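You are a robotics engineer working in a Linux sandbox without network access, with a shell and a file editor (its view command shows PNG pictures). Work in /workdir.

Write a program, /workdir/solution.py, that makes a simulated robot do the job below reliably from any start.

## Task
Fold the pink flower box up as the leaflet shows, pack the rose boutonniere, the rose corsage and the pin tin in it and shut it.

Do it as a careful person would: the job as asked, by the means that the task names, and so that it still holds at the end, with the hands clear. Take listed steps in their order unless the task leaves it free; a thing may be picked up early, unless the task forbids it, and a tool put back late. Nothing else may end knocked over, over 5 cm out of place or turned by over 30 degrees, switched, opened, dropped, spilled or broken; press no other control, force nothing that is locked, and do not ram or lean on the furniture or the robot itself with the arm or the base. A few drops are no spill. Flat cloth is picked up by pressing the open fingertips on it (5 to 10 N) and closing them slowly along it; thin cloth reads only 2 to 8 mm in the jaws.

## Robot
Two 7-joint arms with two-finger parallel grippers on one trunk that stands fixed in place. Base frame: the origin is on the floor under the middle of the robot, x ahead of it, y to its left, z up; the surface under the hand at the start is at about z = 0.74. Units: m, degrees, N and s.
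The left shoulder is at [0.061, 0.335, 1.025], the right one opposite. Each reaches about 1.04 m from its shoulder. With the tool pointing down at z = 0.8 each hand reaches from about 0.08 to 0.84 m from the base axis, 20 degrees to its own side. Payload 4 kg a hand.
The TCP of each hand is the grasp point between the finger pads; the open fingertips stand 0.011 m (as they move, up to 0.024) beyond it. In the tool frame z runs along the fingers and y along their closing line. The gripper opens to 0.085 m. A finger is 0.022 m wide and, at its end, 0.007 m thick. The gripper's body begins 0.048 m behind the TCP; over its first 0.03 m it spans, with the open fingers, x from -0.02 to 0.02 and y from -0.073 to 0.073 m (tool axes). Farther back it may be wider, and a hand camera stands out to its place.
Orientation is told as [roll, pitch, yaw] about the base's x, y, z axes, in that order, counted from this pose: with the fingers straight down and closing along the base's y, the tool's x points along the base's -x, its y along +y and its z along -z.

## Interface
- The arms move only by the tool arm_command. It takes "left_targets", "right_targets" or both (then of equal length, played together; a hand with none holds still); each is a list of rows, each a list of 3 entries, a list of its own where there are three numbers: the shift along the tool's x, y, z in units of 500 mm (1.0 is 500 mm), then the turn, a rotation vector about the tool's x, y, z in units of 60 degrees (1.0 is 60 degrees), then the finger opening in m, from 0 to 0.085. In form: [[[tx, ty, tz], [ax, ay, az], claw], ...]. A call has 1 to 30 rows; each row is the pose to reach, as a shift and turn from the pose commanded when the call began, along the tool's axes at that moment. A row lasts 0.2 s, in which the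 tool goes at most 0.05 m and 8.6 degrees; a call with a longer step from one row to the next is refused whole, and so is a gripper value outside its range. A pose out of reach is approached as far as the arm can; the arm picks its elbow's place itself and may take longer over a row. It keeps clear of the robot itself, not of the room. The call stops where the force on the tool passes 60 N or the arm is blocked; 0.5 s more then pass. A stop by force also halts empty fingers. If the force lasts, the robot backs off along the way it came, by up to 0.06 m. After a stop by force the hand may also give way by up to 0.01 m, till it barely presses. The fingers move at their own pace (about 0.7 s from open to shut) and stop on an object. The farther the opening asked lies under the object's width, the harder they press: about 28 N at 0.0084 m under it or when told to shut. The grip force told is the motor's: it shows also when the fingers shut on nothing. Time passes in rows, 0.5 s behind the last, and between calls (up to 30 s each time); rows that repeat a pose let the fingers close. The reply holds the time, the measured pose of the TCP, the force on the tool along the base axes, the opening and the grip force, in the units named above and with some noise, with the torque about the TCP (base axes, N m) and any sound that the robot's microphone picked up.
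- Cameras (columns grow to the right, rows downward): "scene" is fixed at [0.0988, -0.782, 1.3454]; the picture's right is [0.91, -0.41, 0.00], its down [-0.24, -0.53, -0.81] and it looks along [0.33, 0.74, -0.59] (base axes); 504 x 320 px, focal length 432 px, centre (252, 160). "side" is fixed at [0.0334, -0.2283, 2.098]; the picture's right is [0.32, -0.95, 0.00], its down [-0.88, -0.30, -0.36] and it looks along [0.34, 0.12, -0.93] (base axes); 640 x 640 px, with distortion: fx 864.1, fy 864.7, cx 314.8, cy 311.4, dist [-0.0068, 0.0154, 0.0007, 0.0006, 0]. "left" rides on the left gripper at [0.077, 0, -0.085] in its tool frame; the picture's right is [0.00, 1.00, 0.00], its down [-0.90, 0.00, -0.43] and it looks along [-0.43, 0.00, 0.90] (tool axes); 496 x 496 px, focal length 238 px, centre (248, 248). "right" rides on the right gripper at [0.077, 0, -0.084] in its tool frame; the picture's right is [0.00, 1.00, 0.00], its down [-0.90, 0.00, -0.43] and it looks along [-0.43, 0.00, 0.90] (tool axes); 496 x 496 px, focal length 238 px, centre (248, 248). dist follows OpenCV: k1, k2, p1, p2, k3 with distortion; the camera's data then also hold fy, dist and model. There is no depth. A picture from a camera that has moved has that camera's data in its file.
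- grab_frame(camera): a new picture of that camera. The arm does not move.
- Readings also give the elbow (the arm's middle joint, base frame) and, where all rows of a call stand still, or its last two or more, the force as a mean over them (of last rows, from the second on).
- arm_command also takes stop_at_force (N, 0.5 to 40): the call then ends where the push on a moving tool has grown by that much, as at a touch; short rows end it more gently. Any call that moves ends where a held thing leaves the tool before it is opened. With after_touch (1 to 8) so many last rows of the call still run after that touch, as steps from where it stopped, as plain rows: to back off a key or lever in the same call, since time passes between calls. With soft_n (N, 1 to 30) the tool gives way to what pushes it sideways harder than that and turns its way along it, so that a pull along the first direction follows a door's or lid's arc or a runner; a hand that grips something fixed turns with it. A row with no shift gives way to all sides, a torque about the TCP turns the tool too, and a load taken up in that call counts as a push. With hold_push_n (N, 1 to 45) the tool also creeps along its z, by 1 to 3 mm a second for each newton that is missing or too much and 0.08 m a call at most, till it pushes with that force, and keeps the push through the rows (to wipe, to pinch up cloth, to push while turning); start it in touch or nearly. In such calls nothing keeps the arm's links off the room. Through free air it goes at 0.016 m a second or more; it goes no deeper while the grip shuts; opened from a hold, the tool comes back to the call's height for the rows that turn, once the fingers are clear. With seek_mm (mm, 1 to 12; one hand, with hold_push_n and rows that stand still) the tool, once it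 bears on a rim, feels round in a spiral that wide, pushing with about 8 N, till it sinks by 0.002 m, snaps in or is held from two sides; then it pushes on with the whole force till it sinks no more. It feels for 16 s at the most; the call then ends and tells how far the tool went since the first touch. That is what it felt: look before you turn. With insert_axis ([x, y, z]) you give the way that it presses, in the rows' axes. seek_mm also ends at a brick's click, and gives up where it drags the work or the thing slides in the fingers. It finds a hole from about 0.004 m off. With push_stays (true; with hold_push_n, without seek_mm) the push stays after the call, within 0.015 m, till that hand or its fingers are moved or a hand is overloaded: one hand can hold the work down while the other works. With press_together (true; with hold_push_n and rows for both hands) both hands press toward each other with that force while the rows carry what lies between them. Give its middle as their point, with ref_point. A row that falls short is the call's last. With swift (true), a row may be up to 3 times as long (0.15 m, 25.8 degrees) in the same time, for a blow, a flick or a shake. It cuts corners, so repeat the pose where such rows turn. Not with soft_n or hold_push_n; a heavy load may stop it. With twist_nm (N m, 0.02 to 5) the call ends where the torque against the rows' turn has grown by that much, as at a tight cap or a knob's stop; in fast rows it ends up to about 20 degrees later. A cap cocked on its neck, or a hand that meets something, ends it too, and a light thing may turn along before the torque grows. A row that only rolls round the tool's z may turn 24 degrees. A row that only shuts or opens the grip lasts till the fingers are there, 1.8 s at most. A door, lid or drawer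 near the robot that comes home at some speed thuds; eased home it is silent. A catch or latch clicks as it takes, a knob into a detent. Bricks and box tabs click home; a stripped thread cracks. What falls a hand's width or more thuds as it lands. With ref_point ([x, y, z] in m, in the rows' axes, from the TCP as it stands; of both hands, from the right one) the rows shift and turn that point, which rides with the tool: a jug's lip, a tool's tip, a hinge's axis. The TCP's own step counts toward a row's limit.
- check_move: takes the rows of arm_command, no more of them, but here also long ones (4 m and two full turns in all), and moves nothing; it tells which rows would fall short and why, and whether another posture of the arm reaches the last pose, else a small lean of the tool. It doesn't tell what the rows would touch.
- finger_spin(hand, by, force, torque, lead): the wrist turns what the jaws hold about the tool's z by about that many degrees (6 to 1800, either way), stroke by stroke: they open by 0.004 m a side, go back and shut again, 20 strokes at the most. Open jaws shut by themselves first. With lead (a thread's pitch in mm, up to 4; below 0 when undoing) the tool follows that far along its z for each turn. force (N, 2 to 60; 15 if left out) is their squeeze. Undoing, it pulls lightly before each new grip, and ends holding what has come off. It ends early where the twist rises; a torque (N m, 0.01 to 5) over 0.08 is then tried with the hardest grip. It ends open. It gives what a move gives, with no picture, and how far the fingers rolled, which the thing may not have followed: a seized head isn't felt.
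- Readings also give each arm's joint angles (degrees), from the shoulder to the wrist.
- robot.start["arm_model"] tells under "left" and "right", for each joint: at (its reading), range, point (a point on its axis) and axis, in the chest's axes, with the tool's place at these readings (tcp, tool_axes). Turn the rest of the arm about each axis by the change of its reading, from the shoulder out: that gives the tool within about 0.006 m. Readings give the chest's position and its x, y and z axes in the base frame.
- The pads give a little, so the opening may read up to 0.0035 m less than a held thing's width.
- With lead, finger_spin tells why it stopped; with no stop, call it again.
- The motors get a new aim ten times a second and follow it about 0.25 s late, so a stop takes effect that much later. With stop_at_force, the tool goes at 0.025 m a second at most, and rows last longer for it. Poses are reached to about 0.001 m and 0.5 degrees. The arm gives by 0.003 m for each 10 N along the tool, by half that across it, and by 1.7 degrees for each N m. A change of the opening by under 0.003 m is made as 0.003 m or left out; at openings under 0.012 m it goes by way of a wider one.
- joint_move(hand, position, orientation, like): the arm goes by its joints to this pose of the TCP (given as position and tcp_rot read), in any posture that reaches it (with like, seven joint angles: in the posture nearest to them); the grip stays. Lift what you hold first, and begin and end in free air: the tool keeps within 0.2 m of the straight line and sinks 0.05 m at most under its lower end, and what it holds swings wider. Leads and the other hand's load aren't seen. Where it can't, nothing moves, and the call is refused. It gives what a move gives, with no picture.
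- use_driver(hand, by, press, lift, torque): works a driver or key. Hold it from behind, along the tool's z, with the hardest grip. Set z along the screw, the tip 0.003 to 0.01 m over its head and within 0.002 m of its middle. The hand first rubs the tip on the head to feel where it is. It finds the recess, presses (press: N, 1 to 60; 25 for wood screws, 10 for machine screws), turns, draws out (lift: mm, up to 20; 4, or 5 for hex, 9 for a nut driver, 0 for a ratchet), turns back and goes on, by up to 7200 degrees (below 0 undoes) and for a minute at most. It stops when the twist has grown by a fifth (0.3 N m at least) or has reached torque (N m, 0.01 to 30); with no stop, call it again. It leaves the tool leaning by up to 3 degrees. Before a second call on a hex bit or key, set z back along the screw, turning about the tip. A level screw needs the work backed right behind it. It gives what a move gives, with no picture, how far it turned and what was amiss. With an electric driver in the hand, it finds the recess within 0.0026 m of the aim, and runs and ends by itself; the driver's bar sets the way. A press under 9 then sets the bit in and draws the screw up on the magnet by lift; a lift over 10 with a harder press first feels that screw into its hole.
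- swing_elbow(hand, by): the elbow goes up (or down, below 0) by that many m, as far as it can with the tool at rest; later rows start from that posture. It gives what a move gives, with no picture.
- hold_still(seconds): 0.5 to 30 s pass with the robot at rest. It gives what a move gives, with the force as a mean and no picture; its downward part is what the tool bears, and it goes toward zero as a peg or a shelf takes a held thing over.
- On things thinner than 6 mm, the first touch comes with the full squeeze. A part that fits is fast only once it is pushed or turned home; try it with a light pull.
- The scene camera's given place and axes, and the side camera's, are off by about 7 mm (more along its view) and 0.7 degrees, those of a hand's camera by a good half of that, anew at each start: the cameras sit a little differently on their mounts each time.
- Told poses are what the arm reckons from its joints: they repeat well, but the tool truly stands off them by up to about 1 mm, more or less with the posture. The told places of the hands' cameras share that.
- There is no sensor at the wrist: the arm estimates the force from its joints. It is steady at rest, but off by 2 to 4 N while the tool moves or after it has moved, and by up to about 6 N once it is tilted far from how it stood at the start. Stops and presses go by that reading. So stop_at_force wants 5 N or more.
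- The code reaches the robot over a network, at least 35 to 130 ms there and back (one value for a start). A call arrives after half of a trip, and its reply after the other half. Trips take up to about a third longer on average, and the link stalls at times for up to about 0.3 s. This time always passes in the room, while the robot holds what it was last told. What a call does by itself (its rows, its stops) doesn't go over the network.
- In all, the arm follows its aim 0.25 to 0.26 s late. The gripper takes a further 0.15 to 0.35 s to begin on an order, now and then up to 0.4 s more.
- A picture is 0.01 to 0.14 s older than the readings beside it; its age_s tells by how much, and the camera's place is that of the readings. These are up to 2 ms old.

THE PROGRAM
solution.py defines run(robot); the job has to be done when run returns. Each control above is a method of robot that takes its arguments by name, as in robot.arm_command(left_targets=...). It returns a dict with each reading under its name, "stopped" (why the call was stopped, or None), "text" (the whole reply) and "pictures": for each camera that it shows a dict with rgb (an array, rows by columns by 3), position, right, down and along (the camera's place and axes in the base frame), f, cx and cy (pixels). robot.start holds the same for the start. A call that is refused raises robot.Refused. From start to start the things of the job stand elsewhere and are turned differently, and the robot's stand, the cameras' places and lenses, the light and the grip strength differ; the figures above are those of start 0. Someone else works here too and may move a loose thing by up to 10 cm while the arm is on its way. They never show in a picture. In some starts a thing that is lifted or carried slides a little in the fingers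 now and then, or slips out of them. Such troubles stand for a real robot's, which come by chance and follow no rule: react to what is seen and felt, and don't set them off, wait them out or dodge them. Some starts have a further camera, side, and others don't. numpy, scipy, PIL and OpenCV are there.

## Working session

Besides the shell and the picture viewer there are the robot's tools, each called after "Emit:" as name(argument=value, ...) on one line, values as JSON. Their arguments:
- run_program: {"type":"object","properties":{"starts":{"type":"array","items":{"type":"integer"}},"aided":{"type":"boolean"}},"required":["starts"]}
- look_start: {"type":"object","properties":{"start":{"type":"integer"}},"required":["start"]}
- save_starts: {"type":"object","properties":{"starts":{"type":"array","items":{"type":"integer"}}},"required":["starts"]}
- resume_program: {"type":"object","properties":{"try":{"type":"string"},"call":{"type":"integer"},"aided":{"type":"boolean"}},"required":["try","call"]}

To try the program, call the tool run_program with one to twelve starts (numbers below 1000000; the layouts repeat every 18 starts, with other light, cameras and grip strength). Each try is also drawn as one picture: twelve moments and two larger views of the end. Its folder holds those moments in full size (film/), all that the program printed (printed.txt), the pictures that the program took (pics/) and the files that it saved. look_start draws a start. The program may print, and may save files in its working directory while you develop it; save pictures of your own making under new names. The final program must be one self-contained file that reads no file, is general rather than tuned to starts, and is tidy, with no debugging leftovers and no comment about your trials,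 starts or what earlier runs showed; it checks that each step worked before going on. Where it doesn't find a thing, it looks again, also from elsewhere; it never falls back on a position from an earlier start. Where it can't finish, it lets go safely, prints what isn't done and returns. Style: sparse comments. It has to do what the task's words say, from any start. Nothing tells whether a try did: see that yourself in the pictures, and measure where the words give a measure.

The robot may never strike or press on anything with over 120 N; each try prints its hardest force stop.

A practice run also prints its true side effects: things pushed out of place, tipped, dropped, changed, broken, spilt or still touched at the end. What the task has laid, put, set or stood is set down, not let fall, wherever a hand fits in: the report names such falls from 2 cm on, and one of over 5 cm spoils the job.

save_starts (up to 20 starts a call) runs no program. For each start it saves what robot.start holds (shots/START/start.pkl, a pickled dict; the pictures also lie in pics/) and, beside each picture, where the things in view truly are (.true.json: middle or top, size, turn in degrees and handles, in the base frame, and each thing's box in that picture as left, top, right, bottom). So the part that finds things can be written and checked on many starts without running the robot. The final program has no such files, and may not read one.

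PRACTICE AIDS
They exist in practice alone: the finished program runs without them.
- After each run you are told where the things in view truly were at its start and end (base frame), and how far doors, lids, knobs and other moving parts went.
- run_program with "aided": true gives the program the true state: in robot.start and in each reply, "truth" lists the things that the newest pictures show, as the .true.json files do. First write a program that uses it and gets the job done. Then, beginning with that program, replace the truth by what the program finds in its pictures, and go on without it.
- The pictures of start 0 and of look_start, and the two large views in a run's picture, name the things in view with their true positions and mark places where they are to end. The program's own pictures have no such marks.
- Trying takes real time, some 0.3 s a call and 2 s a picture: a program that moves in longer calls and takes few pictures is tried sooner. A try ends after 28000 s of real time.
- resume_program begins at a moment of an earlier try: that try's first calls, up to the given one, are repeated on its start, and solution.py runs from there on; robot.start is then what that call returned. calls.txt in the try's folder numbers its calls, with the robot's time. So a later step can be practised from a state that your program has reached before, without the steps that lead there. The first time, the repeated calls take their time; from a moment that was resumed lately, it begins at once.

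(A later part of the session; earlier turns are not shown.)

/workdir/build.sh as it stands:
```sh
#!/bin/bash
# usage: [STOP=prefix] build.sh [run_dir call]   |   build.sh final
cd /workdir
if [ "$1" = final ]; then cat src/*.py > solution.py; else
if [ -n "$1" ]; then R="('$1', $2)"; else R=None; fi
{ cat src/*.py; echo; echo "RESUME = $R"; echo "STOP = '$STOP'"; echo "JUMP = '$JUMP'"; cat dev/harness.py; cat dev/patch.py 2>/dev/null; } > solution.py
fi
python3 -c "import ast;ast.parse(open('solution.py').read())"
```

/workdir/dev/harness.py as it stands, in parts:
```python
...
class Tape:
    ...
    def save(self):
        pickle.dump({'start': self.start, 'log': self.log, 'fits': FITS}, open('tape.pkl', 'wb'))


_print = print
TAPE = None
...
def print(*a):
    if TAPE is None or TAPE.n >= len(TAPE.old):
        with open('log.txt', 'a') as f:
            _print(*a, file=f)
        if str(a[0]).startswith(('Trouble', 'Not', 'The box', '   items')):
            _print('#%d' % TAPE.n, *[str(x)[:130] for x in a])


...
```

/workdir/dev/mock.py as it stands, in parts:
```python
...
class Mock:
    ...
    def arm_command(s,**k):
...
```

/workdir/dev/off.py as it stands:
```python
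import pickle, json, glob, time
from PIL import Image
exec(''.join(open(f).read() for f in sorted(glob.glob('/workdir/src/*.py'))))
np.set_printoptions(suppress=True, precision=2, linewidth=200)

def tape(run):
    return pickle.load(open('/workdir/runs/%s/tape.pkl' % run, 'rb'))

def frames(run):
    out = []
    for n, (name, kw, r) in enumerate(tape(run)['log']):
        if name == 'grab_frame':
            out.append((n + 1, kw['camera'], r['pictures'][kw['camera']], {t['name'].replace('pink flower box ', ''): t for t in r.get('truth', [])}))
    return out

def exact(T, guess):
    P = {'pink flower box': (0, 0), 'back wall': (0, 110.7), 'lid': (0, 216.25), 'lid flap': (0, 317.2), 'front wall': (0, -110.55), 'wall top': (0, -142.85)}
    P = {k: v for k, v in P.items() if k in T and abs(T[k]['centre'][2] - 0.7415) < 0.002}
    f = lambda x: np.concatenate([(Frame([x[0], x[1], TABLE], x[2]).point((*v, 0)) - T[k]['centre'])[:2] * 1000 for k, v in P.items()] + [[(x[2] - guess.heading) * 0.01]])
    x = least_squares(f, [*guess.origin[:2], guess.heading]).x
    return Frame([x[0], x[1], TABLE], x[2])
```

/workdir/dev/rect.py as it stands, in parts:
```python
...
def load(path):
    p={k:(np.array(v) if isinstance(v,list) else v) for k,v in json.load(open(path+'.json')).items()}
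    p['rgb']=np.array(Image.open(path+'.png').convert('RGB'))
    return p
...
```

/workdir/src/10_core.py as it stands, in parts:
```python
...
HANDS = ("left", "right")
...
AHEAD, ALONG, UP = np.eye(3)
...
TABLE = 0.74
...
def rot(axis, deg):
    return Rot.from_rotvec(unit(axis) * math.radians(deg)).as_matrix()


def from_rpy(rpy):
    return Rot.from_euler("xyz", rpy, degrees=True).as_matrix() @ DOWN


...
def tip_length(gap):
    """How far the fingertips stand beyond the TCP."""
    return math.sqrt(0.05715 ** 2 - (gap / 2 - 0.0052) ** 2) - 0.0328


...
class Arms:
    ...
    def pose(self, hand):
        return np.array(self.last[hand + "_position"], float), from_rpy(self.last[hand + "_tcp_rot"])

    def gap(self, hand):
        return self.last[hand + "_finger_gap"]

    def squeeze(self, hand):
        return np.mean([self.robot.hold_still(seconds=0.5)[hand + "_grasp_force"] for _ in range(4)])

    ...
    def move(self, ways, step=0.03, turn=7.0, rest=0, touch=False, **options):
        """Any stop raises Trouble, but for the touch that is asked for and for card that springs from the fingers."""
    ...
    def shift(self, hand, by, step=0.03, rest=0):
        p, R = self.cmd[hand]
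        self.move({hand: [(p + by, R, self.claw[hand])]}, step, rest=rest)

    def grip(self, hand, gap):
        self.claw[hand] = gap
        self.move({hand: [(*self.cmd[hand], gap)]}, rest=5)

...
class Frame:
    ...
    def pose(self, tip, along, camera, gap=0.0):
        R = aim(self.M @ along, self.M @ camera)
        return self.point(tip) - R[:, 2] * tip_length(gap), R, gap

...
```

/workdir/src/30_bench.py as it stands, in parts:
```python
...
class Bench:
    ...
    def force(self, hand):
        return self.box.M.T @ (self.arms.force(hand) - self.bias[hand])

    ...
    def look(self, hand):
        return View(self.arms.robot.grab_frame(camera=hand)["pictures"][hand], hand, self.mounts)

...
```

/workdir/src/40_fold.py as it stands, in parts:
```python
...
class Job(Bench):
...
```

```bash
cd /workdir && python3 - <<'E'
exec(open('/workdir/dev/off.py').read())
import glob,os
for run in sorted(os.listdir('runs')):
    if run<'055': continue
    try: t=tape(run)
    except Exception: continue
    log=t['log']
    for n,(name,kw,r) in enumerate(log):
        if name=='arm_command' and isinstance(r,dict) and r['stopped'] and 'held thing' in r['stopped'] and n>330:
            h='left' if 'left hand' in r['stopped'] else 'right'
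            if not kw.get(h+'_targets'): continue
            c=kw[h+'_targets'][-1][2]*1000
            if not 35<c<60: continue
            s=[]
            last=None
            for m in range(n-6,min(len(log),n+3)):
                nm,k,rr=log[m]
                if not isinstance(rr,dict) or 't' not in rr: continue
                if last is not None and k.get(h+'_targets'):
                    s.append('%sc%.1f %.1fs g%.1f f%.1f'%('*' if m==n else '',k[h+'_targets'][-1][2]*1000,rr['t']-last,rr[h+'_finger_gap']*1000,rr[h+'_grasp_force']))
                last=rr['t']
            print(run,n+1,r['stopped'][11:17],' | '.join(s))
E
```

```text
056_start0 541 row 2  c72.0 0.9s g72.8 f0.1 | c72.0 3.6s g72.8 f0.1 | c57.2 2.3s g57.7 f0.3 | c54.0 2.2s g53.9 f0.9 | c50.8 2.1s g51.9 f2.7 | *c50.8 0.9s g51.3 f0.1 | c50.8 1.1s g51.3 f0.1 | c50.8 1.7s g51.3 f0.1
056_start0 642 row 7  c53.4 1.8s g53.6 f0.2 | c50.2 1.7s g50.5 f0.0 | c47.0 1.8s g49.6 f16.4 | c47.0 1.0s g49.6 f16.6 | c47.0 0.9s g49.6 f16.4 | *c47.0 1.9s g46.7 f0.0 | c47.0 1.2s g46.7 f0.1 | c47.0 1.1s g46.7 f0.0
061_start3 389 row 6  c60.4 1.8s g61.1 f0.1 | c57.2 1.8s g56.7 f0.1 | c54.0 1.8s g54.1 f0.2 | c50.8 2.5s g51.2 f0.3 | c47.6 2.7s g48.4 f2.5 | *c44.4 3.2s g45.5 f1.9 | c44.4 0.8s g45.5 f2.4 | c41.2 2.7s g43.7 f6.4
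061_start5 384 row 6  c66.8 2.6s g66.9 f0.1 | c63.6 1.7s g63.6 f0.0 | c60.4 1.8s g60.8 f0.1 | c57.2 1.7s g57.7 f0.0 | c54.0 2.3s g54.9 f0.6 | *c50.8 2.4s g50.1 f1.5 | c50.8 0.8s g50.4 f1.1 | c47.6 2.1s g49.3 f4.7
061_start5 423 row 5  c53.4 1.7s g53.5 f0.0 | c50.2 1.8s g50.4 f0.2 | c47.0 1.7s g49.6 f16.4 | c47.0 1.0s g49.6 f16.6 | c47.0 1.8s g49.6 f16.3 | *c47.0 1.4s g47.3 f0.0 | c47.0 1.1s g47.3 f0.0 | c47.0 0.8s g47.3 f0.0
065_start1 438 row 6  c63.6 1.8s g63.7 f0.0 | c60.4 1.8s g60.9 f0.1 | c57.2 1.8s g57.7 f0.1 | c54.0 1.8s g54.9 f0.0 | c50.8 1.8s g50.8 f0.4 | *c47.6 3.0s g48.6 f1.6 | c47.6 0.8s g48.6 f2.1 | c44.4 2.0s g47.3 f5.8
065_start9 412 row 6  c63.6 1.8s g64.1 f0.1 | c60.4 1.8s g61.2 f0.1 | c57.2 1.7s g57.2 f0.1 | c54.0 1.8s g54.0 f0.0 | c50.8 1.8s g51.1 f0.1 | *c47.6 1.8s g53.6 f1.9 | c47.6 0.8s g48.2 f0.6 | c44.4 2.7s g46.8 f6.6
066_start11 404 row 6  c63.6 1.8s g64.0 f0.0 | c60.4 1.8s g60.8 f0.1 | c57.2 1.8s g56.7 f0.1 | c54.0 1.8s g54.0 f0.1 | c50.8 1.7s g50.8 f0.1 | *c47.6 1.9s g48.9 f2.9 | c47.6 0.8s g48.3 f1.5 | c44.4 2.2s g46.7 f7.5
066_start13 390 row 6  c63.6 1.7s g63.7 f0.2 | c60.4 1.7s g60.8 f0.0 | c57.2 1.8s g57.6 f0.1 | c54.0 1.7s g53.6 f0.0 | c50.8 1.7s g50.9 f0.4 | *c47.6 2.2s g48.0 f0.1 | c47.6 0.7s g48.0 f0.1 | c44.4 2.2s g53.6 f0.1
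066_start13 392 row 6  c57.2 1.8s g57.6 f0.1 | c54.0 1.7s g53.6 f0.0 | c50.8 1.7s g50.9 f0.4 | c47.6 2.2s g48.0 f0.1 | c47.6 0.7s g48.0 f0.1 | *c44.4 2.2s g53.6 f0.1 | c44.4 0.8s g45.1 f0.6 | c41.2 2.0s g43.5 f0.1
066_start13 394 row 6  c50.8 1.7s g50.9 f0.4 | c47.6 2.2s g48.0 f0.1 | c47.6 0.7s g48.0 f0.1 | c44.4 2.2s g53.6 f0.1 | c44.4 0.8s g45.1 f0.6 | *c41.2 2.0s g43.5 f0.1 | c41.2 1.2s g41.3 f1.7 | c38.0 2.1s g40.0 f7.2
066_start3 398 row 6  c63.6 1.8s g63.7 f0.0 | c60.4 1.8s g60.3 f0.0 | c57.2 1.8s g57.7 f0.0 | c54.0 1.8s g54.3 f0.1 | c50.8 1.8s g50.7 f0.0 | *c47.6 2.0s g48.1 f0.0 | c47.6 0.8s g48.1 f0.2 | c44.4 2.2s g50.4 f1.5
066_start3 400 row 6  c57.2 1.8s g57.7 f0.0 | c54.0 1.8s g54.3 f0.1 | c50.8 1.8s g50.7 f0.0 | c47.6 2.0s g48.1 f0.0 | c47.6 0.8s g48.1 f0.2 | *c44.4 2.2s g50.4 f1.5 | c44.4 0.8s g45.2 f0.9 | c41.2 2.4s g44.5 f0.0
066_start3 402 row 6  c50.8 1.8s g50.7 f0.0 | c47.6 2.0s g48.1 f0.0 | c47.6 0.8s g48.1 f0.2 | c44.4 2.2s g50.4 f1.5 | c44.4 0.8s g45.2 f0.9 | *c41.2 2.4s g44.5 f0.0 | c41.2 1.5s g50.7 f1.0 | c38.0 2.7s g40.3 f10.0
078_start220 456 row 6  c72.0 1.1s g72.8 f0.0 | c72.0 2.2s g72.8 f0.1 | c72.0 2.3s g72.8 f0.0 | *c43.5 3.6s g52.9 f0.9 | c43.5 0.8s g44.0 f0.5
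```

```bash
cd /workdir && cat > dev/patch.py <<'E'


_close_on = Job.close_on
CMD, CYCLES, SEED = 43.5, 40, 1


def close_on(self, hand, item):
    if 'corsage' not in item.name:
        return _close_on(self, hand, item)
    A, rng = self.arms, np.random.default_rng(SEED)
    p0, R0 = A.cmd[hand]
    out = []
    for k in range(CYCLES):
        if k:
            d = rng.uniform(-1, 1, 4) * (3, 3, 1, 6)
            A.move({hand: [(p0 + R0 @ d[:3] / 1000, rot(UP, d[3]) @ R0, 0.072)]}, rest=1)
        else:
            d = np.zeros(4)
        t = A.last['t']
        A.last = A.robot.arm_command(**{hand + '_targets': [[[0, 0, 0], [0, 0, 0], CMD / 1000]] * 6})
        A.claw[hand] = CMD / 1000
        g, f = A.gap(hand) * 1000, A.last[hand + '_grasp_force']
        out.append('%.1f/%.1f/%.1f%s' % (A.last['t'] - t, g, f, '!' + str(np.round(d)) if A.last['stopped'] else ''))
        if A.last['stopped']:
            A.cmd = {h: A.pose(h) for h in HANDS}
        if f < 3 and k and out[-2].endswith(']'):
            break
        A.claw[hand] = 0.072
        A.last = A.robot.arm_command(**{hand + '_targets': [[[0, 0, 0], [0, 0, 0], 0.072]]})
    _print(*out)
    raise SystemExit


Job.close_on = close_on
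E
./build.sh 078_start220 455
```

```text
(no output)
```

Emit:
resume_program(try="078_start220", call=455, aided=false)

```text
start 220: the program ran to its end; ended at 821 s after 10 calls; force stops 0; side effects: corsage broken; picture: runs/081_start220/film.png
truly, at the start (base frame, m): pink flower box middle [0.4, -0.045, 0.741], turned -1.0 degrees; rose boutonniere middle [0.478, -0.348, 0.753], turned 6.0 degrees; pink flower box inside top [0.4, -0.044, 0.743], turned -1.0 degrees; rose corsage middle [0.573, 0.391, 0.755], turned 154.0 degrees; pin tin middle [0.27, -0.434, 0.75], turned -97.0 degrees; flower box leaflet middle [0.719, 0.076, 0.873], turned -93.0 degrees; pink flower box right front ear middle [0.513, -0.156, 0.741], turned to -0.0 degrees (shut 90.0, open 0.0); pink flower box inner wall middle [0.396, -0.22, 0.741], turned to -0.0 degrees (shut 90.0, open 0.0); pink flower box right back ear middle [0.518, 0.059, 0.741], turned to 0.0 degrees (shut 90.0, open 0.0); pink flower box wall top middle [0.397, -0.188, 0.741], turned to -0.0 degrees (shut 90.0, open 0.0); pink flower box right side middle [0.516, -0.048, 0.741], turned to -0.0 degrees (shut 90.0, open 0.0); pink flower box right lid wing middle [0.51, 0.172, 0.741], turned to 0.0 degrees (shut 90.0, open 0.0); pink flower box back wall middle [0.403, 0.065, 0.741], turned to -0.0 degrees (shut 90.0, open 0.0); pink flower box front wall middle [0.397, -0.156, 0.741], turned to -0.0 degrees (shut 90.0, open 0.0); pink flower box lid middle [0.406, 0.171, 0.741], turned to 0.0 degrees (shut 90.0, open 0.0); pink flower box left back ear middle [0.288, 0.065, 0.741], turned to 0.0 degrees (shut 90.0, open 0.0)
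truly, at the end (base frame, m): pink flower box middle [0.4, -0.003, 0.741], turned -5.0 degrees; rose boutonniere middle [0.418, -0.005, 0.756], turned -5.0 degrees; pink flower box inside top [0.4, -0.001, 0.743], turned -5.0 degrees; rose corsage middle [0.572, 0.392, 0.755], turned 157.0 degrees; pin tin middle [0.27, -0.434, 0.75], turned -97.0 degrees; pink flower box lid flap middle [0.422, 0.235, 0.9], turned to 62.8 degrees (shut 90.0, open 0.0); pink flower box right lid wing middle [0.497, 0.162, 0.847], turned to 91.9 degrees (shut 90.0, open 0.0); pink flower box lid middle [0.417, 0.182, 0.827], turned to 0.0 degrees (shut 90.0, open 0.0); pink flower box left lid wing middle [0.335, 0.178, 0.847], turned to 92.0 degrees (shut 90.0, open 0.0); pink flower box back wall middle [0.409, 0.101, 0.76], turned to 39.5 degrees (shut 90.0, open 0.0); pink flower box right back ear middle [0.464, 0.072, 0.771], turned to 85.3 degrees (shut 90.0, open 0.0); flower box leaflet middle [0.719, 0.076, 0.873], turned -93.0 degrees; pink flower box left back ear middle [0.35, 0.082, 0.771], turned to 86.0 degrees (shut 90.0, open 0.0); pink flower box wall top middle [0.392, -0.081, 0.8], turned to 81.3 degrees (shut 90.0, open 0.0); pink flower box right side middle [0.486, -0.011, 0.771], turned to 89.1 degrees (shut 90.0, open 0.0); pink flower box front wall middle [0.392, -0.085, 0.771], turned to 89.6 degrees (shut 90.0, open 0.0)
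truly, parts that move: pink flower box right front ear turns from 90 (shut) to 0 (open) degrees: -0 at the start, -0 to -0 on the way, -0 at the end; pink flower box inner wall turns from 90 (shut) to 0 (open) degrees: -0 at the start, -0 to -0 on the way, -0 at the end; pink flower box right back ear turns from 90 (shut) to 0 (open) degrees: 0 at the start, 0 to 85.3 on the way, 85.3 at the end; pink flower box wall top turns from 90 (shut) to 0 (open) degrees: -0 at the start, -0 to 81.3 on the way, 81.3 at the end; pink flower box right side turns from 90 (shut) to 0 (open) degrees: -0 at the start, -0 to 89.1 on the way, 89.1 at the end; pink flower box right lid wing turns from 90 (shut) to 0 (open) degrees: 0 at the start, 0 to 91.9 on the way, 91.9 at the end; pink flower box back wall turns from 90 (shut) to 0 (open) degrees: -0 at the start, -0 to 39.5 on the way, 39.5 at the end; pink flower box front wall turns from 90 (shut) to 0 (open) degrees: -0 at the start, -0 to 89.6 on the way, 89.6 at the end
7.1/45.9/8.6 2.6/45.9/8.3 2.8/42.8/20.8![-1. -0.  1. -1.] 2.3/44.0/0.1
```

```bash
cd /workdir && cat dev/tp.py; python3 - <<'E'
exec(open('/workdir/dev/off.py').read())
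t=tape('078_start220')
ims=[]
for n in (449,453,455):
    r=t['log'][n-1][2]
    im=list(r['pictures'].values())[0]['rgb']
    ims.append(cv2.resize(im[130:400,110:380],(540,540),interpolation=cv2.INTER_CUBIC))
cv2.imwrite('/tmp/b.png',np.hstack(ims)[:,:,::-1])
E
grep -l corsage shots/0/pics/*.true.json shots/0/*.true.json 2>/dev/null | head -1 | xargs python3 -c "
import json,sys
d=json.load(open(sys.argv[1]))
for t in (d if isinstance(d,list) else d.get('things',d)):
    if 'rose' in str(t)[:80]: print(t)"
```

```text
exec(open('/workdir/dev/off.py').read())
import sys
t=tape(sys.argv[1]); ims=[]
for n in sys.argv[2:]:
    name,kw,r=t['log'][int(n)-1]
    ims.append(np.asarray(r['pictures'][kw['camera']]['rgb'])[:340,78:418])
Image.fromarray(np.hstack(ims).astype(np.uint8)).save('/tmp/b.png')
{'name': 'rose boutonniere', 'centre': [0.449, -0.391, 0.753], 'size': [0.077, 0.053, 0.031], 'yaw': 7.0, 'tilt': 3, 'foot_top_z': [0.736, 0.771]}
{'name': 'rose corsage', 'centre': [0.588, 0.284, 0.755], 'size': [0.09, 0.046, 0.029], 'yaw': 21.0, 'tilt': 0, 'foot_top_z': [0.74, 0.769], 'box': [339, 243, 368, 285]}
```

View /tmp/b.png

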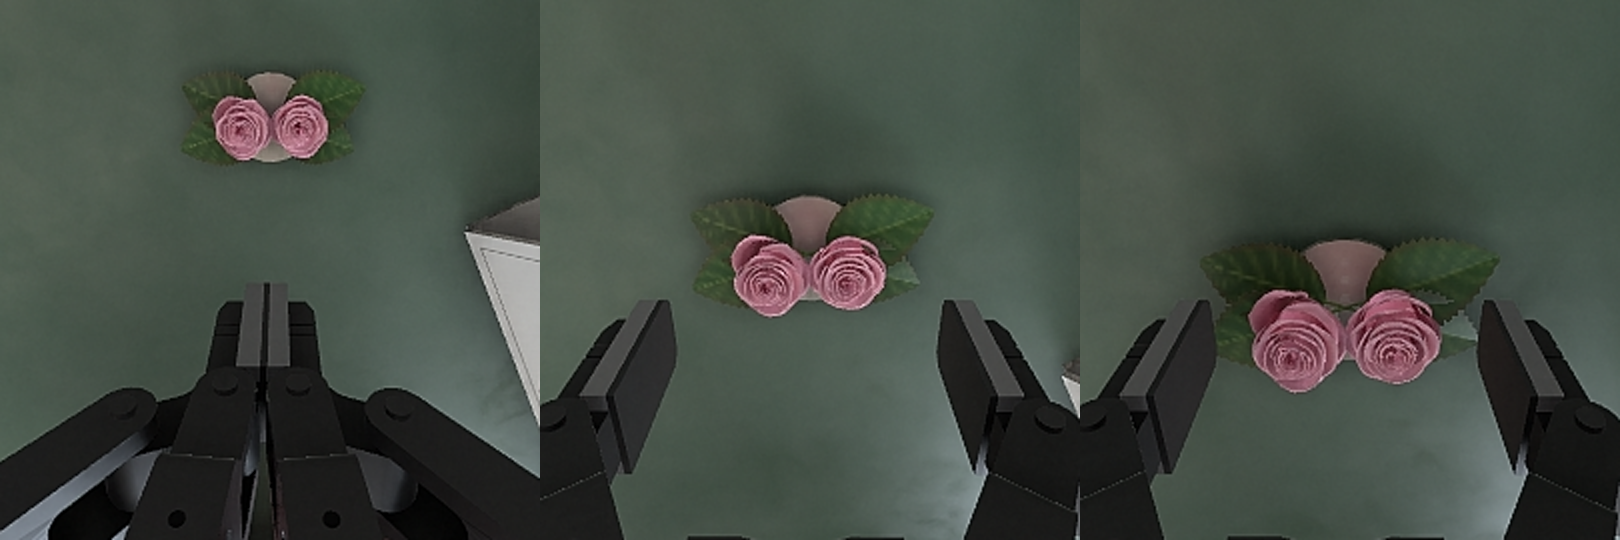

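```bash
cd /workdir && sed -i 's/^CMD, CYCLES, SEED = .*/CMD, CYCLES, SEED = 46.5, 40, 1/; s/if f < 3 and k and out\[-2\].endswith(.\].):/if f < 0.8 and k and out[-2].endswith("]"):/' dev/patch.py && ./build.sh 078_start220 455
```

```text
(no output)
```

Emit:
resume_program(try="078_start220", call=455, aided=false)

```text
start 220: the program ran to its end; ended at 811 s after 4 calls; force stops 0; side effects: corsage broken; picture: runs/082_start220/film.png
truly, at the start (base frame, m): pink flower box middle [0.4, -0.045, 0.741], turned -1.0 degrees; rose boutonniere middle [0.478, -0.348, 0.753], turned 6.0 degrees; pink flower box inside top [0.4, -0.044, 0.743], turned -1.0 degrees; rose corsage middle [0.573, 0.391, 0.755], turned 154.0 degrees; pin tin middle [0.27, -0.434, 0.75], turned -97.0 degrees; flower box leaflet middle [0.719, 0.076, 0.873], turned -93.0 degrees; pink flower box right front ear middle [0.513, -0.156, 0.741], turned to -0.0 degrees (shut 90.0, open 0.0); pink flower box inner wall middle [0.396, -0.22, 0.741], turned to -0.0 degrees (shut 90.0, open 0.0); pink flower box right back ear middle [0.518, 0.059, 0.741], turned to 0.0 degrees (shut 90.0, open 0.0); pink flower box wall top middle [0.397, -0.188, 0.741], turned to -0.0 degrees (shut 90.0, open 0.0); pink flower box right side middle [0.516, -0.048, 0.741], turned to -0.0 degrees (shut 90.0, open 0.0); pink flower box right lid wing middle [0.51, 0.172, 0.741], turned to 0.0 degrees (shut 90.0, open 0.0); pink flower box back wall middle [0.403, 0.065, 0.741], turned to -0.0 degrees (shut 90.0, open 0.0); pink flower box front wall middle [0.397, -0.156, 0.741], turned to -0.0 degrees (shut 90.0, open 0.0); pink flower box lid middle [0.406, 0.171, 0.741],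 turned to 0.0 degrees (shut 90.0, open 0.0); pink flower box left back ear middle [0.288, 0.065, 0.741], turned to 0.0 degrees (shut 90.0, open 0.0)
truly, at the end (base frame, m): pink flower box middle [0.4, -0.003, 0.741], turned -5.0 degrees; rose boutonniere middle [0.418, -0.005, 0.756], turned -5.0 degrees; pink flower box inside top [0.4, -0.001, 0.743], turned -5.0 degrees; rose corsage middle [0.578, 0.39, 0.755], turned 154.0 degrees; pin tin middle [0.27, -0.434, 0.75], turned -97.0 degrees; pink flower box right lid wing middle [0.497, 0.162, 0.847], turned to 91.9 degrees (shut 90.0, open 0.0); pink flower box lid flap middle [0.422, 0.235, 0.9], turned to 62.8 degrees (shut 90.0, open 0.0); pink flower box lid middle [0.417, 0.182, 0.827], turned to 0.0 degrees (shut 90.0, open 0.0); pink flower box left lid wing middle [0.335, 0.178, 0.847], turned to 92.0 degrees (shut 90.0, open 0.0); pink flower box back wall middle [0.409, 0.101, 0.76], turned to 39.5 degrees (shut 90.0, open 0.0); pink flower box right back ear middle [0.464, 0.072, 0.771], turned to 85.3 degrees (shut 90.0, open 0.0); flower box leaflet middle [0.719, 0.076, 0.873], turned -93.0 degrees; pink flower box left back ear middle [0.35, 0.082, 0.771], turned to 86.0 degrees (shut 90.0, open 0.0); pink flower box wall top middle [0.392, -0.081, 0.8], turned to 81.3 degrees (shut 90.0, open 0.0); pink flower box right side middle [0.486, -0.011, 0.771], turned to 89.1 degrees (shut 90.0, open 0.0); pink flower box front wall middle [0.392, -0.085, 0.771], turned to 89.6 degrees (shut 90.0, open 0.0)
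truly, parts that move: pink flower box right front ear turns from 90 (shut) to 0 (open) degrees: -0 at the start, -0 to -0 on the way, -0 at the end; pink flower box inner wall turns from 90 (shut) to 0 (open) degrees: -0 at the start, -0 to -0 on the way, -0 at the end; pink flower box right back ear turns from 90 (shut) to 0 (open) degrees: 0 at the start, 0 to 85.3 on the way, 85.3 at the end; pink flower box wall top turns from 90 (shut) to 0 (open) degrees: -0 at the start, -0 to 81.3 on the way, 81.3 at the end; pink flower box right side turns from 90 (shut) to 0 (open) degrees: -0 at the start, -0 to 89.1 on the way, 89.1 at the end; pink flower box right lid wing turns from 90 (shut) to 0 (open) degrees: 0 at the start, 0 to 91.9 on the way, 91.9 at the end; pink flower box back wall turns from 90 (shut) to 0 (open) degrees: -0 at the start, -0 to 39.5 on the way, 39.5 at the end; pink flower box front wall turns from 90 (shut) to 0 (open) degrees: -0 at the start, -0 to 89.6 on the way, 89.6 at the end
7.3/48.7/5.1![0. 0. 0. 0.] 2.3/46.8/0.1![ 0.  3. -1.  5.]
```

```bash
cd /workdir && sed -i 's/^CMD, CYCLES, SEED = .*/CMD, CYCLES, SEED = 41.5, 40, 1/' dev/patch.py && sed -i 's/        if f < 0.8 and k and out\[-2\].endswith("\]"):/        if f < 3 and k and out[-2].endswith("]"):/' dev/patch.py && ./build.sh 078_start220 455
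```

```text
(no output)
```

Emit:
resume_program(try="078_start220", call=455, aided=false)

```text
start 220: the program ran to its end; ended at 861 s after 34 calls; force stops 0; side effects: corsage broken; corsage is still touched; picture: runs/083_start220/film.png
truly, at the start (base frame, m): pink flower box middle [0.4, -0.045, 0.741], turned -1.0 degrees; rose boutonniere middle [0.478, -0.348, 0.753], turned 6.0 degrees; pink flower box inside top [0.4, -0.044, 0.743], turned -1.0 degrees; rose corsage middle [0.573, 0.391, 0.755], turned 154.0 degrees; pin tin middle [0.27, -0.434, 0.75], turned -97.0 degrees; flower box leaflet middle [0.719, 0.076, 0.873], turned -93.0 degrees; pink flower box right front ear middle [0.513, -0.156, 0.741], turned to -0.0 degrees (shut 90.0, open 0.0); pink flower box inner wall middle [0.396, -0.22, 0.741], turned to -0.0 degrees (shut 90.0, open 0.0); pink flower box right back ear middle [0.518, 0.059, 0.741], turned to 0.0 degrees (shut 90.0, open 0.0); pink flower box wall top middle [0.397, -0.188, 0.741], turned to -0.0 degrees (shut 90.0, open 0.0); pink flower box right side middle [0.516, -0.048, 0.741], turned to -0.0 degrees (shut 90.0, open 0.0); pink flower box right lid wing middle [0.51, 0.172, 0.741], turned to 0.0 degrees (shut 90.0, open 0.0); pink flower box back wall middle [0.403, 0.065, 0.741], turned to -0.0 degrees (shut 90.0, open 0.0); pink flower box front wall middle [0.397, -0.156, 0.741], turned to -0.0 degrees (shut 90.0, open 0.0); pink flower box lid middle [0.406, 0.171, 0.741], turned to 0.0 degrees (shut 90.0, open 0.0); pink flower box left back ear middle [0.288, 0.065, 0.741], turned to 0.0 degrees (shut 90.0, open 0.0)
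truly, at the end (base frame, m): pink flower box middle [0.4, -0.003, 0.741], turned -5.0 degrees; rose boutonniere middle [0.418, -0.005, 0.756], turned -5.0 degrees; pink flower box inside top [0.4, -0.001, 0.743], turned -5.0 degrees; rose corsage middle [0.576, 0.389, 0.755], turned 161.0 degrees; pin tin middle [0.27, -0.434, 0.75], turned -97.0 degrees; pink flower box right lid wing middle [0.497, 0.162, 0.847], turned to 91.9 degrees (shut 90.0, open 0.0); pink flower box lid flap middle [0.422, 0.235, 0.9], turned to 62.8 degrees (shut 90.0, open 0.0); pink flower box lid middle [0.417, 0.182, 0.827], turned to 0.0 degrees (shut 90.0, open 0.0); pink flower box left lid wing middle [0.335, 0.178, 0.847], turned to 92.0 degrees (shut 90.0, open 0.0); pink flower box back wall middle [0.409, 0.101, 0.76], turned to 39.5 degrees (shut 90.0, open 0.0); pink flower box right back ear middle [0.464, 0.072, 0.771], turned to 85.3 degrees (shut 90.0, open 0.0); flower box leaflet middle [0.719, 0.076, 0.873], turned -93.0 degrees; pink flower box left back ear middle [0.35, 0.082, 0.771], turned to 86.0 degrees (shut 90.0, open 0.0); pink flower box wall top middle [0.392, -0.081, 0.8], turned to 81.3 degrees (shut 90.0, open 0.0); pink flower box right side middle [0.486, -0.011, 0.771], turned to 89.1 degrees (shut 90.0, open 0.0); pink flower box front wall middle [0.392, -0.085, 0.771], turned to 89.6 degrees (shut 90.0, open 0.0)
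truly, parts that move: pink flower box right front ear turns from 90 (shut) to 0 (open) degrees: -0 at the start, -0 to -0 on the way, -0 at the end; pink flower box inner wall turns from 90 (shut) to 0 (open) degrees: -0 at the start, -0 to -0 on the way, -0 at the end; pink flower box right back ear turns from 90 (shut) to 0 (open) degrees: 0 at the start, 0 to 85.3 on the way, 85.3 at the end; pink flower box wall top turns from 90 (shut) to 0 (open) degrees: -0 at the start, -0 to 81.3 on the way, 81.3 at the end; pink flower box right side turns from 90 (shut) to 0 (open) degrees: -0 at the start, -0 to 89.1 on the way, 89.1 at the end; pink flower box right lid wing turns from 90 (shut) to 0 (open) degrees: 0 at the start, 0 to 91.9 on the way, 91.9 at the end; pink flower box back wall turns from 90 (shut) to 0 (open) degrees: -0 at the start, -0 to 39.5 on the way, 39.5 at the end; pink flower box front wall turns from 90 (shut) to 0 (open) degrees: -0 at the start, -0 to 89.6 on the way, 89.6 at the end
7.2/44.5/12.5 2.4/44.8/12.0 2.7/44.8/9.7 2.4/44.5/10.7 2.4/44.5/10.0 2.9/44.0/9.3 2.6/44.8/9.8 2.3/43.7/7.7 2.7/43.7/7.6 2.5/44.0/8.4 2.4/44.0/5.5![-3.  0. -0. -5.] 2.6/46.5/1.8![ 1.  2.  0. -3.]
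```

```bash
cd /workdir && ls old old/* | head -60; grep -rn "corsage" old --include=*.py | cut -c1-220 | head -30; for r in runs/04[5-9]* runs/05[0-6]*; do grep -H -i -m2 "corsage" $r/printed.txt 2>/dev/null | cut -c1-200; done | head -20
```

```text
old/harness_a.py
old/patch_close.py
old/patch_grip.py
old/patch_stem.py

old:
harness_a.py
patch_close.py
patch_grip.py
patch_stem.py
src_a
src_b
src_c
src_d
src_e
src_f
src_g
src_h
src_i

old/src_a:
10_core.py
20_see.py
40_fold.py

old/src_b:
10_core.py
20_see.py
25_plan.py
30_bench.py
40_fold.py

old/src_c:
10_core.py
20_see.py
25_plan.py
30_bench.py
40_fold.py

old/src_d:
10_core.py
20_see.py
25_plan.py
30_bench.py
40_fold.py

old/src_e:
10_core.py
20_see.py
25_plan.py
30_bench.py
40_fold.py

old/src_f:
10_core.py
20_see.py
25_plan.py
30_bench.py
40_fold.py

old/src_b/10_core.py:29:         Item("rose corsage", True, False, 20, (800, 2500), (5.0, 12.0), 0, 42, 66, 2, (-20, -18)),
old/src_f/10_core.py:33:         Item("rose corsage", (Look(True, 20, (800, 2500), (5, 12), 0), Look(False, 26, (900, 2200), (8, 13), 200)), False, 0, 90, 50.6, 72, 6, -38),
old/src_e/10_core.py:30:         Item("rose corsage", True, False, 20, (800, 2500), (5.0, 12.0), 0, 90, 50.6, 72, 6, -38),
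old/src_a/10_core.py:27:         Item("rose corsage", True, 20, (800, 2500), (5.0, 12.0), 0, 42, 66, (-21, -14)),
old/src_i/10_core.py:35:         Item("rose corsage", (Look(True, 20, (800, 2500), (5, 12), 0), Look(False, 26, (900, 2200), (8, 13), 200)),
old/src_d/10_core.py:30:         Item("rose corsage", True, False, 20, (800, 2500), (5.0, 12.0), 0, 42.5, 66, -0.5, (-20, -18)),
old/src_h/10_core.py:35:         Item("rose corsage", (Look(True, 20, (800, 2500), (5, 12), 0), Look(False, 26, (900, 2200), (8, 13), 200)),
old/src_c/10_core.py:30:         Item("rose corsage", True, False, 20, (800, 2500), (5.0, 12.0), 0, 42, 66, 2, (-20, -18)),
old/src_g/10_core.py:35:         Item("rose corsage", (Look(True, 20, (800, 2500), (5, 12), 0), Look(False, 26, (900, 2200), (8, 13), 200)),
runs/047_start17/printed.txt:#501 Trouble in packing the rose corsage: stopped in row 2 (left hand): the held thing left the tool; the commanded pose is now the mea
runs/047_start2/printed.txt:#403 Trouble in packing the rose corsage: the box isn't seen where it should be
runs/047_start2/printed.txt:#413 Trouble in packing the rose corsage: the box isn't seen where it should be
runs/056_start0/printed.txt:#470 Trouble in packing the rose corsage: the rose corsage isn't rightly in the jaws
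runs/056_start0/printed.txt:#497 Trouble in packing the rose corsage: test drop over the table
```

```bash
cd /workdir && grep -n "def close_on" -A16 old/src_d/40_fold.py; python3 - <<'E'
exec(open('/workdir/dev/off.py').read())
import os
for run in sorted(os.listdir('runs')):
    if not '036'<run<'056': continue
    try: t=tape(run)
    except Exception: continue
    log=t['log']; s=[]
    for n,(name,kw,r) in enumerate(log,1):
        if name!='arm_command' or not isinstance(r,dict) or n<280: continue
        for h in HANDS:
            if not kw.get(h+'_targets'): continue
            c=kw[h+'_targets'][-1][2]*1000; f=r[h+'_grasp_force']; g=r[h+'_finger_gap']*1000
            z=(r[h+'_position'][2]-TABLE+from_rpy(r[h+'_tcp_rot'])[2,2]*tip_length(g/1000))*1000
            if 30<c<46 and (f>1 or r['stopped']) and len(s)<5: s.append('#%d %.1f:%.1f/%.1f z%.1f%s'%(n,c,g,f,z,'!' if r['stopped'] else ''))
    if s: print(run,' | '.join(s))
E
```

```text
272:    def close_on(self, hand, width):
273-        """Shuts the jaws by small steps till they hold; jaws that come in fast crush a flower."""
274-        for gap in np.arange(width + 6.6, max(4, width - 18), -3.2):
275-            self.arms.grip(hand, gap / 1000)
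276-            print('     close', '%.1f %.1f %.1f' % (gap, self.arms.gap(hand) * 1000, self.arms.squeeze(hand)))
277-            if self.arms.squeeze(hand) > 3:
278-                return True
279-        return False
280-
281-    def pick(self, item):
282-        A = self.arms
283-        spot, axis = self.find_item(item)
284-        hand = HANDS[int(spot[1] < 0)]
285-        A.grip(hand, item.approach / 1000)
286-        p, R, _ = self.grasp(hand, item, spot, axis)
287-        A.travel(hand, A.chain[hand].within(p + 0.22 * UP, R), R)
288-        for _ in range(5):
047_start17 #286 40.0:40.5/1.2 z31.0
054_start17 #443 36.0:36.0/0.1 z18.6! | #455 36.0:36.0/0.1 z16.9!
```

```bash
cd /workdir && cat > dev/patch.py <<'E'


_close_on = Job.close_on


def close_on(self, hand, item):
    if 'corsage' not in item.name:
        return _close_on(self, hand, item)
    A, rng = self.arms, np.random.default_rng(1)
    p0, R0 = A.cmd[hand]
    def tr(tag):
        p, R = A.pose(hand)
        return '%s g%.1f f%.1f z%.1f Fz%.1f' % (tag, A.gap(hand) * 1000, A.last[hand + '_grasp_force'], (p[2] - TABLE - tip_length(A.gap(hand))) * 1000, A.force(hand)[2])
    A.shift(hand, 0.04 * UP)
    R = rot(UP, 90 + 3) @ R0
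    at = lambda z, g: (np.array([p0[0], p0[1], TABLE + z / 1000 + tip_length(0.042)]), R, g / 1000)
    A.move({hand: [at(45, 58)]}, rest=2)
    self.look(hand)
    A.move({hand: [at(1, 58)]}, rest=2, stop_at_force=9)
    _print(tr('down'))
    self.look(hand)
    out = []
    for gap in np.r_[48:45:-0.6, 45:36:-0.3]:
        A.grip(hand, gap / 1000)
        s = A.squeeze(hand)
        out.append('%.1f:%.1f/%.1f' % (gap, A.gap(hand) * 1000, s))
        if s > 1.1:
            break
        A.grip(hand, (gap + 4) / 1000)
    _print(*out)
    self.look(hand)
    A.move({hand: [at(40, gap)]}, rest=2)
    _print(tr('up'))
    self.look(hand)
    A.move({hand: [at(200, gap)]}, rest=2)
    _print(tr('up'))
    self.look(hand)
    A.move({hand: [at(2, gap)]}, rest=2)
    _print(tr('down'))
    A.grip(hand, 0.058)
    A.move({hand: [at(60, 58)]}, rest=2)
    self.look(hand)
    raise SystemExit


Job.close_on = close_on
E
./build.sh 078_start220 455
```

```text
(no output)
```

Emit:
resume_program(try="078_start220", call=455, aided=false)

```text
start 220: the program ran to its end; ended at 984 s after 127 calls; force stops 0; side effects: none; picture: runs/084_start220/film.png
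truly, at the start (base frame, m): pink flower box middle [0.4, -0.045, 0.741], turned -1.0 degrees; rose boutonniere middle [0.478, -0.348, 0.753], turned 6.0 degrees; pink flower box inside top [0.4, -0.044, 0.743], turned -1.0 degrees; rose corsage middle [0.573, 0.391, 0.755], turned 154.0 degrees; pin tin middle [0.27, -0.434, 0.75], turned -97.0 degrees; flower box leaflet middle [0.719, 0.076, 0.873], turned -93.0 degrees; pink flower box right front ear middle [0.513, -0.156, 0.741], turned to -0.0 degrees (shut 90.0, open 0.0); pink flower box inner wall middle [0.396, -0.22, 0.741], turned to -0.0 degrees (shut 90.0, open 0.0); pink flower box right back ear middle [0.518, 0.059, 0.741], turned to 0.0 degrees (shut 90.0, open 0.0); pink flower box wall top middle [0.397, -0.188, 0.741], turned to -0.0 degrees (shut 90.0, open 0.0); pink flower box right side middle [0.516, -0.048, 0.741], turned to -0.0 degrees (shut 90.0, open 0.0); pink flower box right lid wing middle [0.51, 0.172, 0.741], turned to 0.0 degrees (shut 90.0, open 0.0); pink flower box back wall middle [0.403, 0.065, 0.741], turned to -0.0 degrees (shut 90.0, open 0.0); pink flower box front wall middle [0.397, -0.156, 0.741], turned to -0.0 degrees (shut 90.0, open 0.0); pink flower box lid middle [0.406, 0.171, 0.741], turned to 0.0 degrees (shut 90.0, open 0.0); pink flower box left back ear middle [0.288, 0.065, 0.741], turned to 0.0 degrees (shut 90.0, open 0.0)
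truly, at the end (base frame, m): pink flower box middle [0.4, -0.003, 0.741], turned -5.0 degrees; rose boutonniere middle [0.418, -0.005, 0.756], turned -5.0 degrees; pink flower box inside top [0.4, -0.001, 0.743], turned -5.0 degrees; rose corsage middle [0.574, 0.392, 0.755], turned 154.0 degrees; pin tin middle [0.27, -0.434, 0.75], turned -97.0 degrees; pink flower box lid flap middle [0.422, 0.235, 0.9], turned to 62.8 degrees (shut 90.0, open 0.0); pink flower box right lid wing middle [0.497, 0.162, 0.847], turned to 91.9 degrees (shut 90.0, open 0.0); pink flower box lid middle [0.417, 0.182, 0.827], turned to 0.0 degrees (shut 90.0, open 0.0); pink flower box left lid wing middle [0.335, 0.178, 0.847], turned to 92.0 degrees (shut 90.0, open 0.0); pink flower box back wall middle [0.409, 0.101, 0.76], turned to 39.5 degrees (shut 90.0, open 0.0); pink flower box right back ear middle [0.464, 0.072, 0.771], turned to 85.3 degrees (shut 90.0, open 0.0); flower box leaflet middle [0.719, 0.076, 0.873], turned -93.0 degrees; pink flower box left back ear middle [0.35, 0.082, 0.771], turned to 86.0 degrees (shut 90.0, open 0.0); pink flower box wall top middle [0.392, -0.081, 0.8], turned to 81.3 degrees (shut 90.0, open 0.0); pink flower box right side middle [0.486, -0.011, 0.771], turned to 89.1 degrees (shut 90.0, open 0.0); pink flower box front wall middle [0.392, -0.085, 0.771], turned to 89.6 degrees (shut 90.0, open 0.0)
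truly, parts that move: pink flower box right front ear turns from 90 (shut) to 0 (open) degrees: -0 at the start, -0 to -0 on the way, -0 at the end; pink flower box inner wall turns from 90 (shut) to 0 (open) degrees: -0 at the start, -0 to 97.9 on the way, 97.9 at the end; pink flower box right back ear turns from 90 (shut) to 0 (open) degrees: 0 at the start, 0 to 85.3 on the way, 85.3 at the end; pink flower box wall top turns from 90 (shut) to 0 (open) degrees: -0 at the start, -0 to 81.3 on the way, 81.3 at the end; pink flower box right side turns from 90 (shut) to 0 (open) degrees: -0 at the start, -0 to 89.1 on the way, 89.1 at the end; pink flower box right lid wing turns from 90 (shut) to 0 (open) degrees: 0 at the start, 0 to 91.9 on the way, 91.9 at the end; pink flower box back wall turns from 90 (shut) to 0 (open) degrees: -0 at the start, -0 to 39.5 on the way, 39.5 at the end; pink flower box front wall turns from 90 (shut) to 0 (open) degrees: -0 at the start, -0 to 89.6 on the way, 89.6 at the end
down g58.8 f0.2 z3.9 Fz0.0
48.0:47.6/0.1 47.4:47.6/0.1 46.8:46.8/0.0 46.2:46.8/0.1 45.6:45.6/0.1 45.0:44.8/0.1 44.7:44.8/0.0 44.4:44.8/0.1 44.1:43.7/0.1 43.8:43.7/0.1 43.5:43.7/0.0 43.2:43.7/0.1 42.9:42.8/0.1 42.6:42.8/0.1 42.3:42.8/0.0 42.0:42.0/0.3 41.7:42.0/0.3 41.4:42.0/0.1 41.1:41.2/1.2
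up g41.2 f0.8 z39.5 Fz-0.6
up g41.2 f0.8 z200.2 Fz0.7
down g41.2 f1.2 z1.8 Fz-1.3
```

```bash
cd /workdir && cat > dev/lp.py <<'E'
exec(open('/workdir/dev/off.py').read())
import sys
t=tape(sys.argv[1]); ims=[]
for n,(name,kw,r) in enumerate(t['log'],1):
    if n>int(sys.argv[2]) and name=='grab_frame':
        ims.append(cv2.resize(np.asarray(r['pictures'][kw['camera']]['rgb'])[170:400,133:363].astype(np.uint8),(400,400),interpolation=cv2.INTER_CUBIC))
ims=ims[:8]
while len(ims)%4 and len(ims)>4: ims.append(ims[0]*0)
Image.fromarray(np.vstack([np.hstack(ims[i:i+4]) for i in range(0,len(ims),4)])).save('/tmp/b.png')
E
python3 dev/lp.py 084_start220 455
```

```text
(no output)
```

View /tmp/b.png

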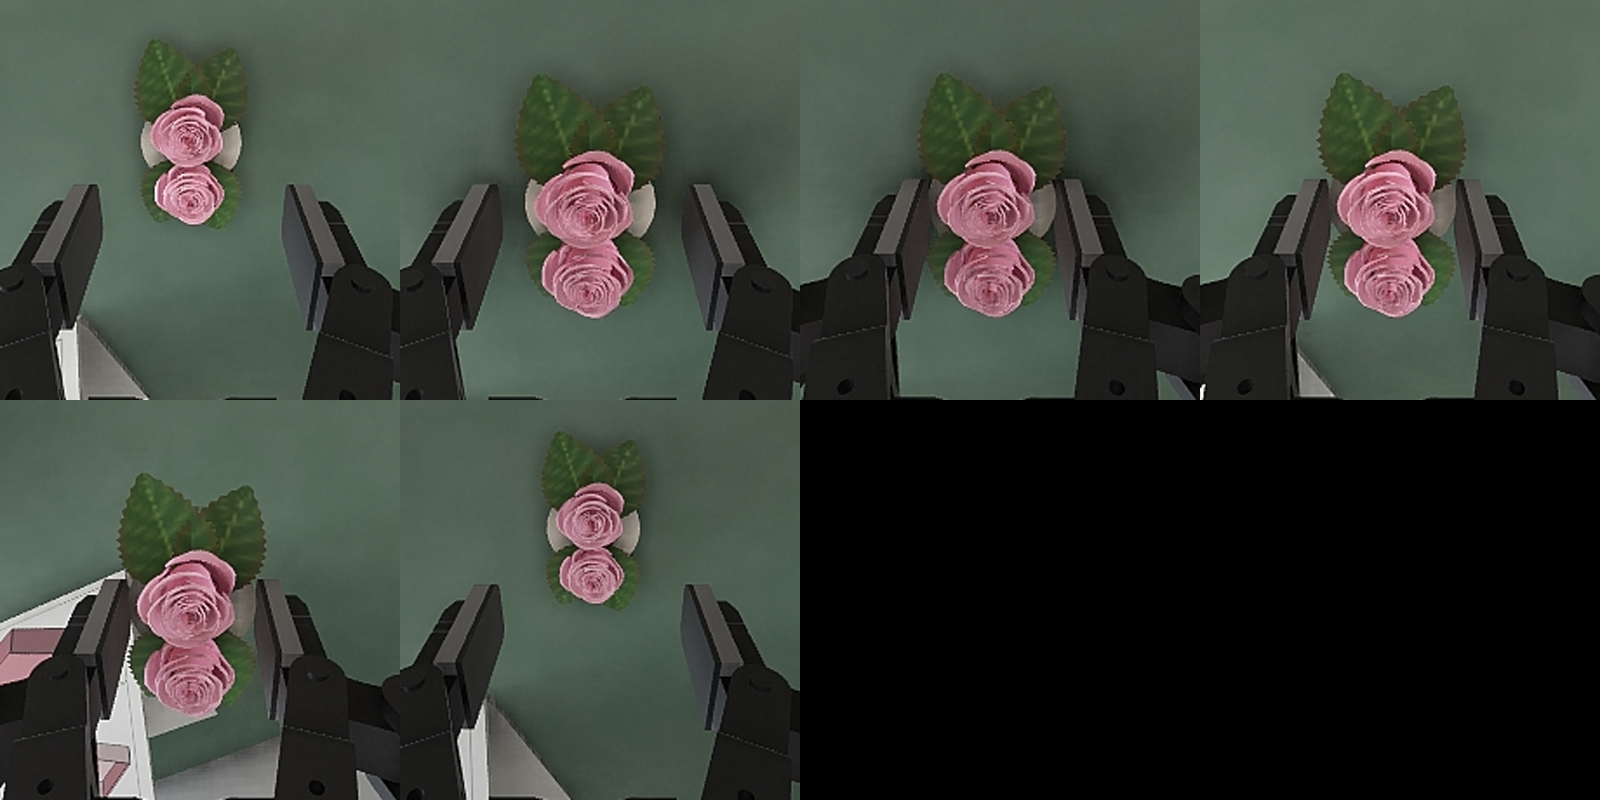

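```bash
cd /workdir && cat > dev/patch.py <<'E'


_close_on = Job.close_on


def close_on(self, hand, item):
    if 'corsage' not in item.name:
        return _close_on(self, hand, item)
    A, rng = self.arms, np.random.default_rng(1)
    p0, R0 = A.cmd[hand]
    def tr():
        p, R = A.pose(hand)
        return '%.1f/%.1f z%.1f F%.0f' % (A.gap(hand) * 1000, A.last[hand + '_grasp_force'], (p[2] - TABLE - tip_length(A.gap(hand))) * 1000, A.force(hand)[2])
    A.shift(hand, 0.04 * UP)
    R = rot(UP, 90 + 3) @ R0
    at = lambda z, g: (np.array([p0[0], p0[1], TABLE + z / 1000 + tip_length(0.042)]), R, g / 1000)
    A.move({hand: [at(45, 58)]}, rest=2)
    for gap in (41, 40.5, 40, 39.5, 39, 38, 37, 36, 35):
        A.move({hand: [at(1, 58)]}, rest=2, stop_at_force=9)
        out = ['c%.1f' % gap]
        A.last = A.robot.arm_command(**{hand + '_targets': [[[0, 0, 0], [0, 0, 0], gap / 1000]] * 6})
        A.claw[hand] = gap / 1000
        out += [tr(), '!' * bool(A.last['stopped']), 's%.1f' % A.squeeze(hand)]
        n = TAPE.n
        A.move({hand: [at(60, gap)]}, rest=2)
        out += [tr(), '!' * (TAPE.n - n - 1)]
        self.look(hand)
        A.move({hand: [at(2, gap)]}, rest=2)
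        out += [tr()]
        A.grip(hand, 0.058)
        _print(*out)
    A.move({hand: [at(60, 58)]}, rest=2)
    raise SystemExit


Job.close_on = close_on
E
./build.sh 078_start220 455
```

```text
(no output)
```

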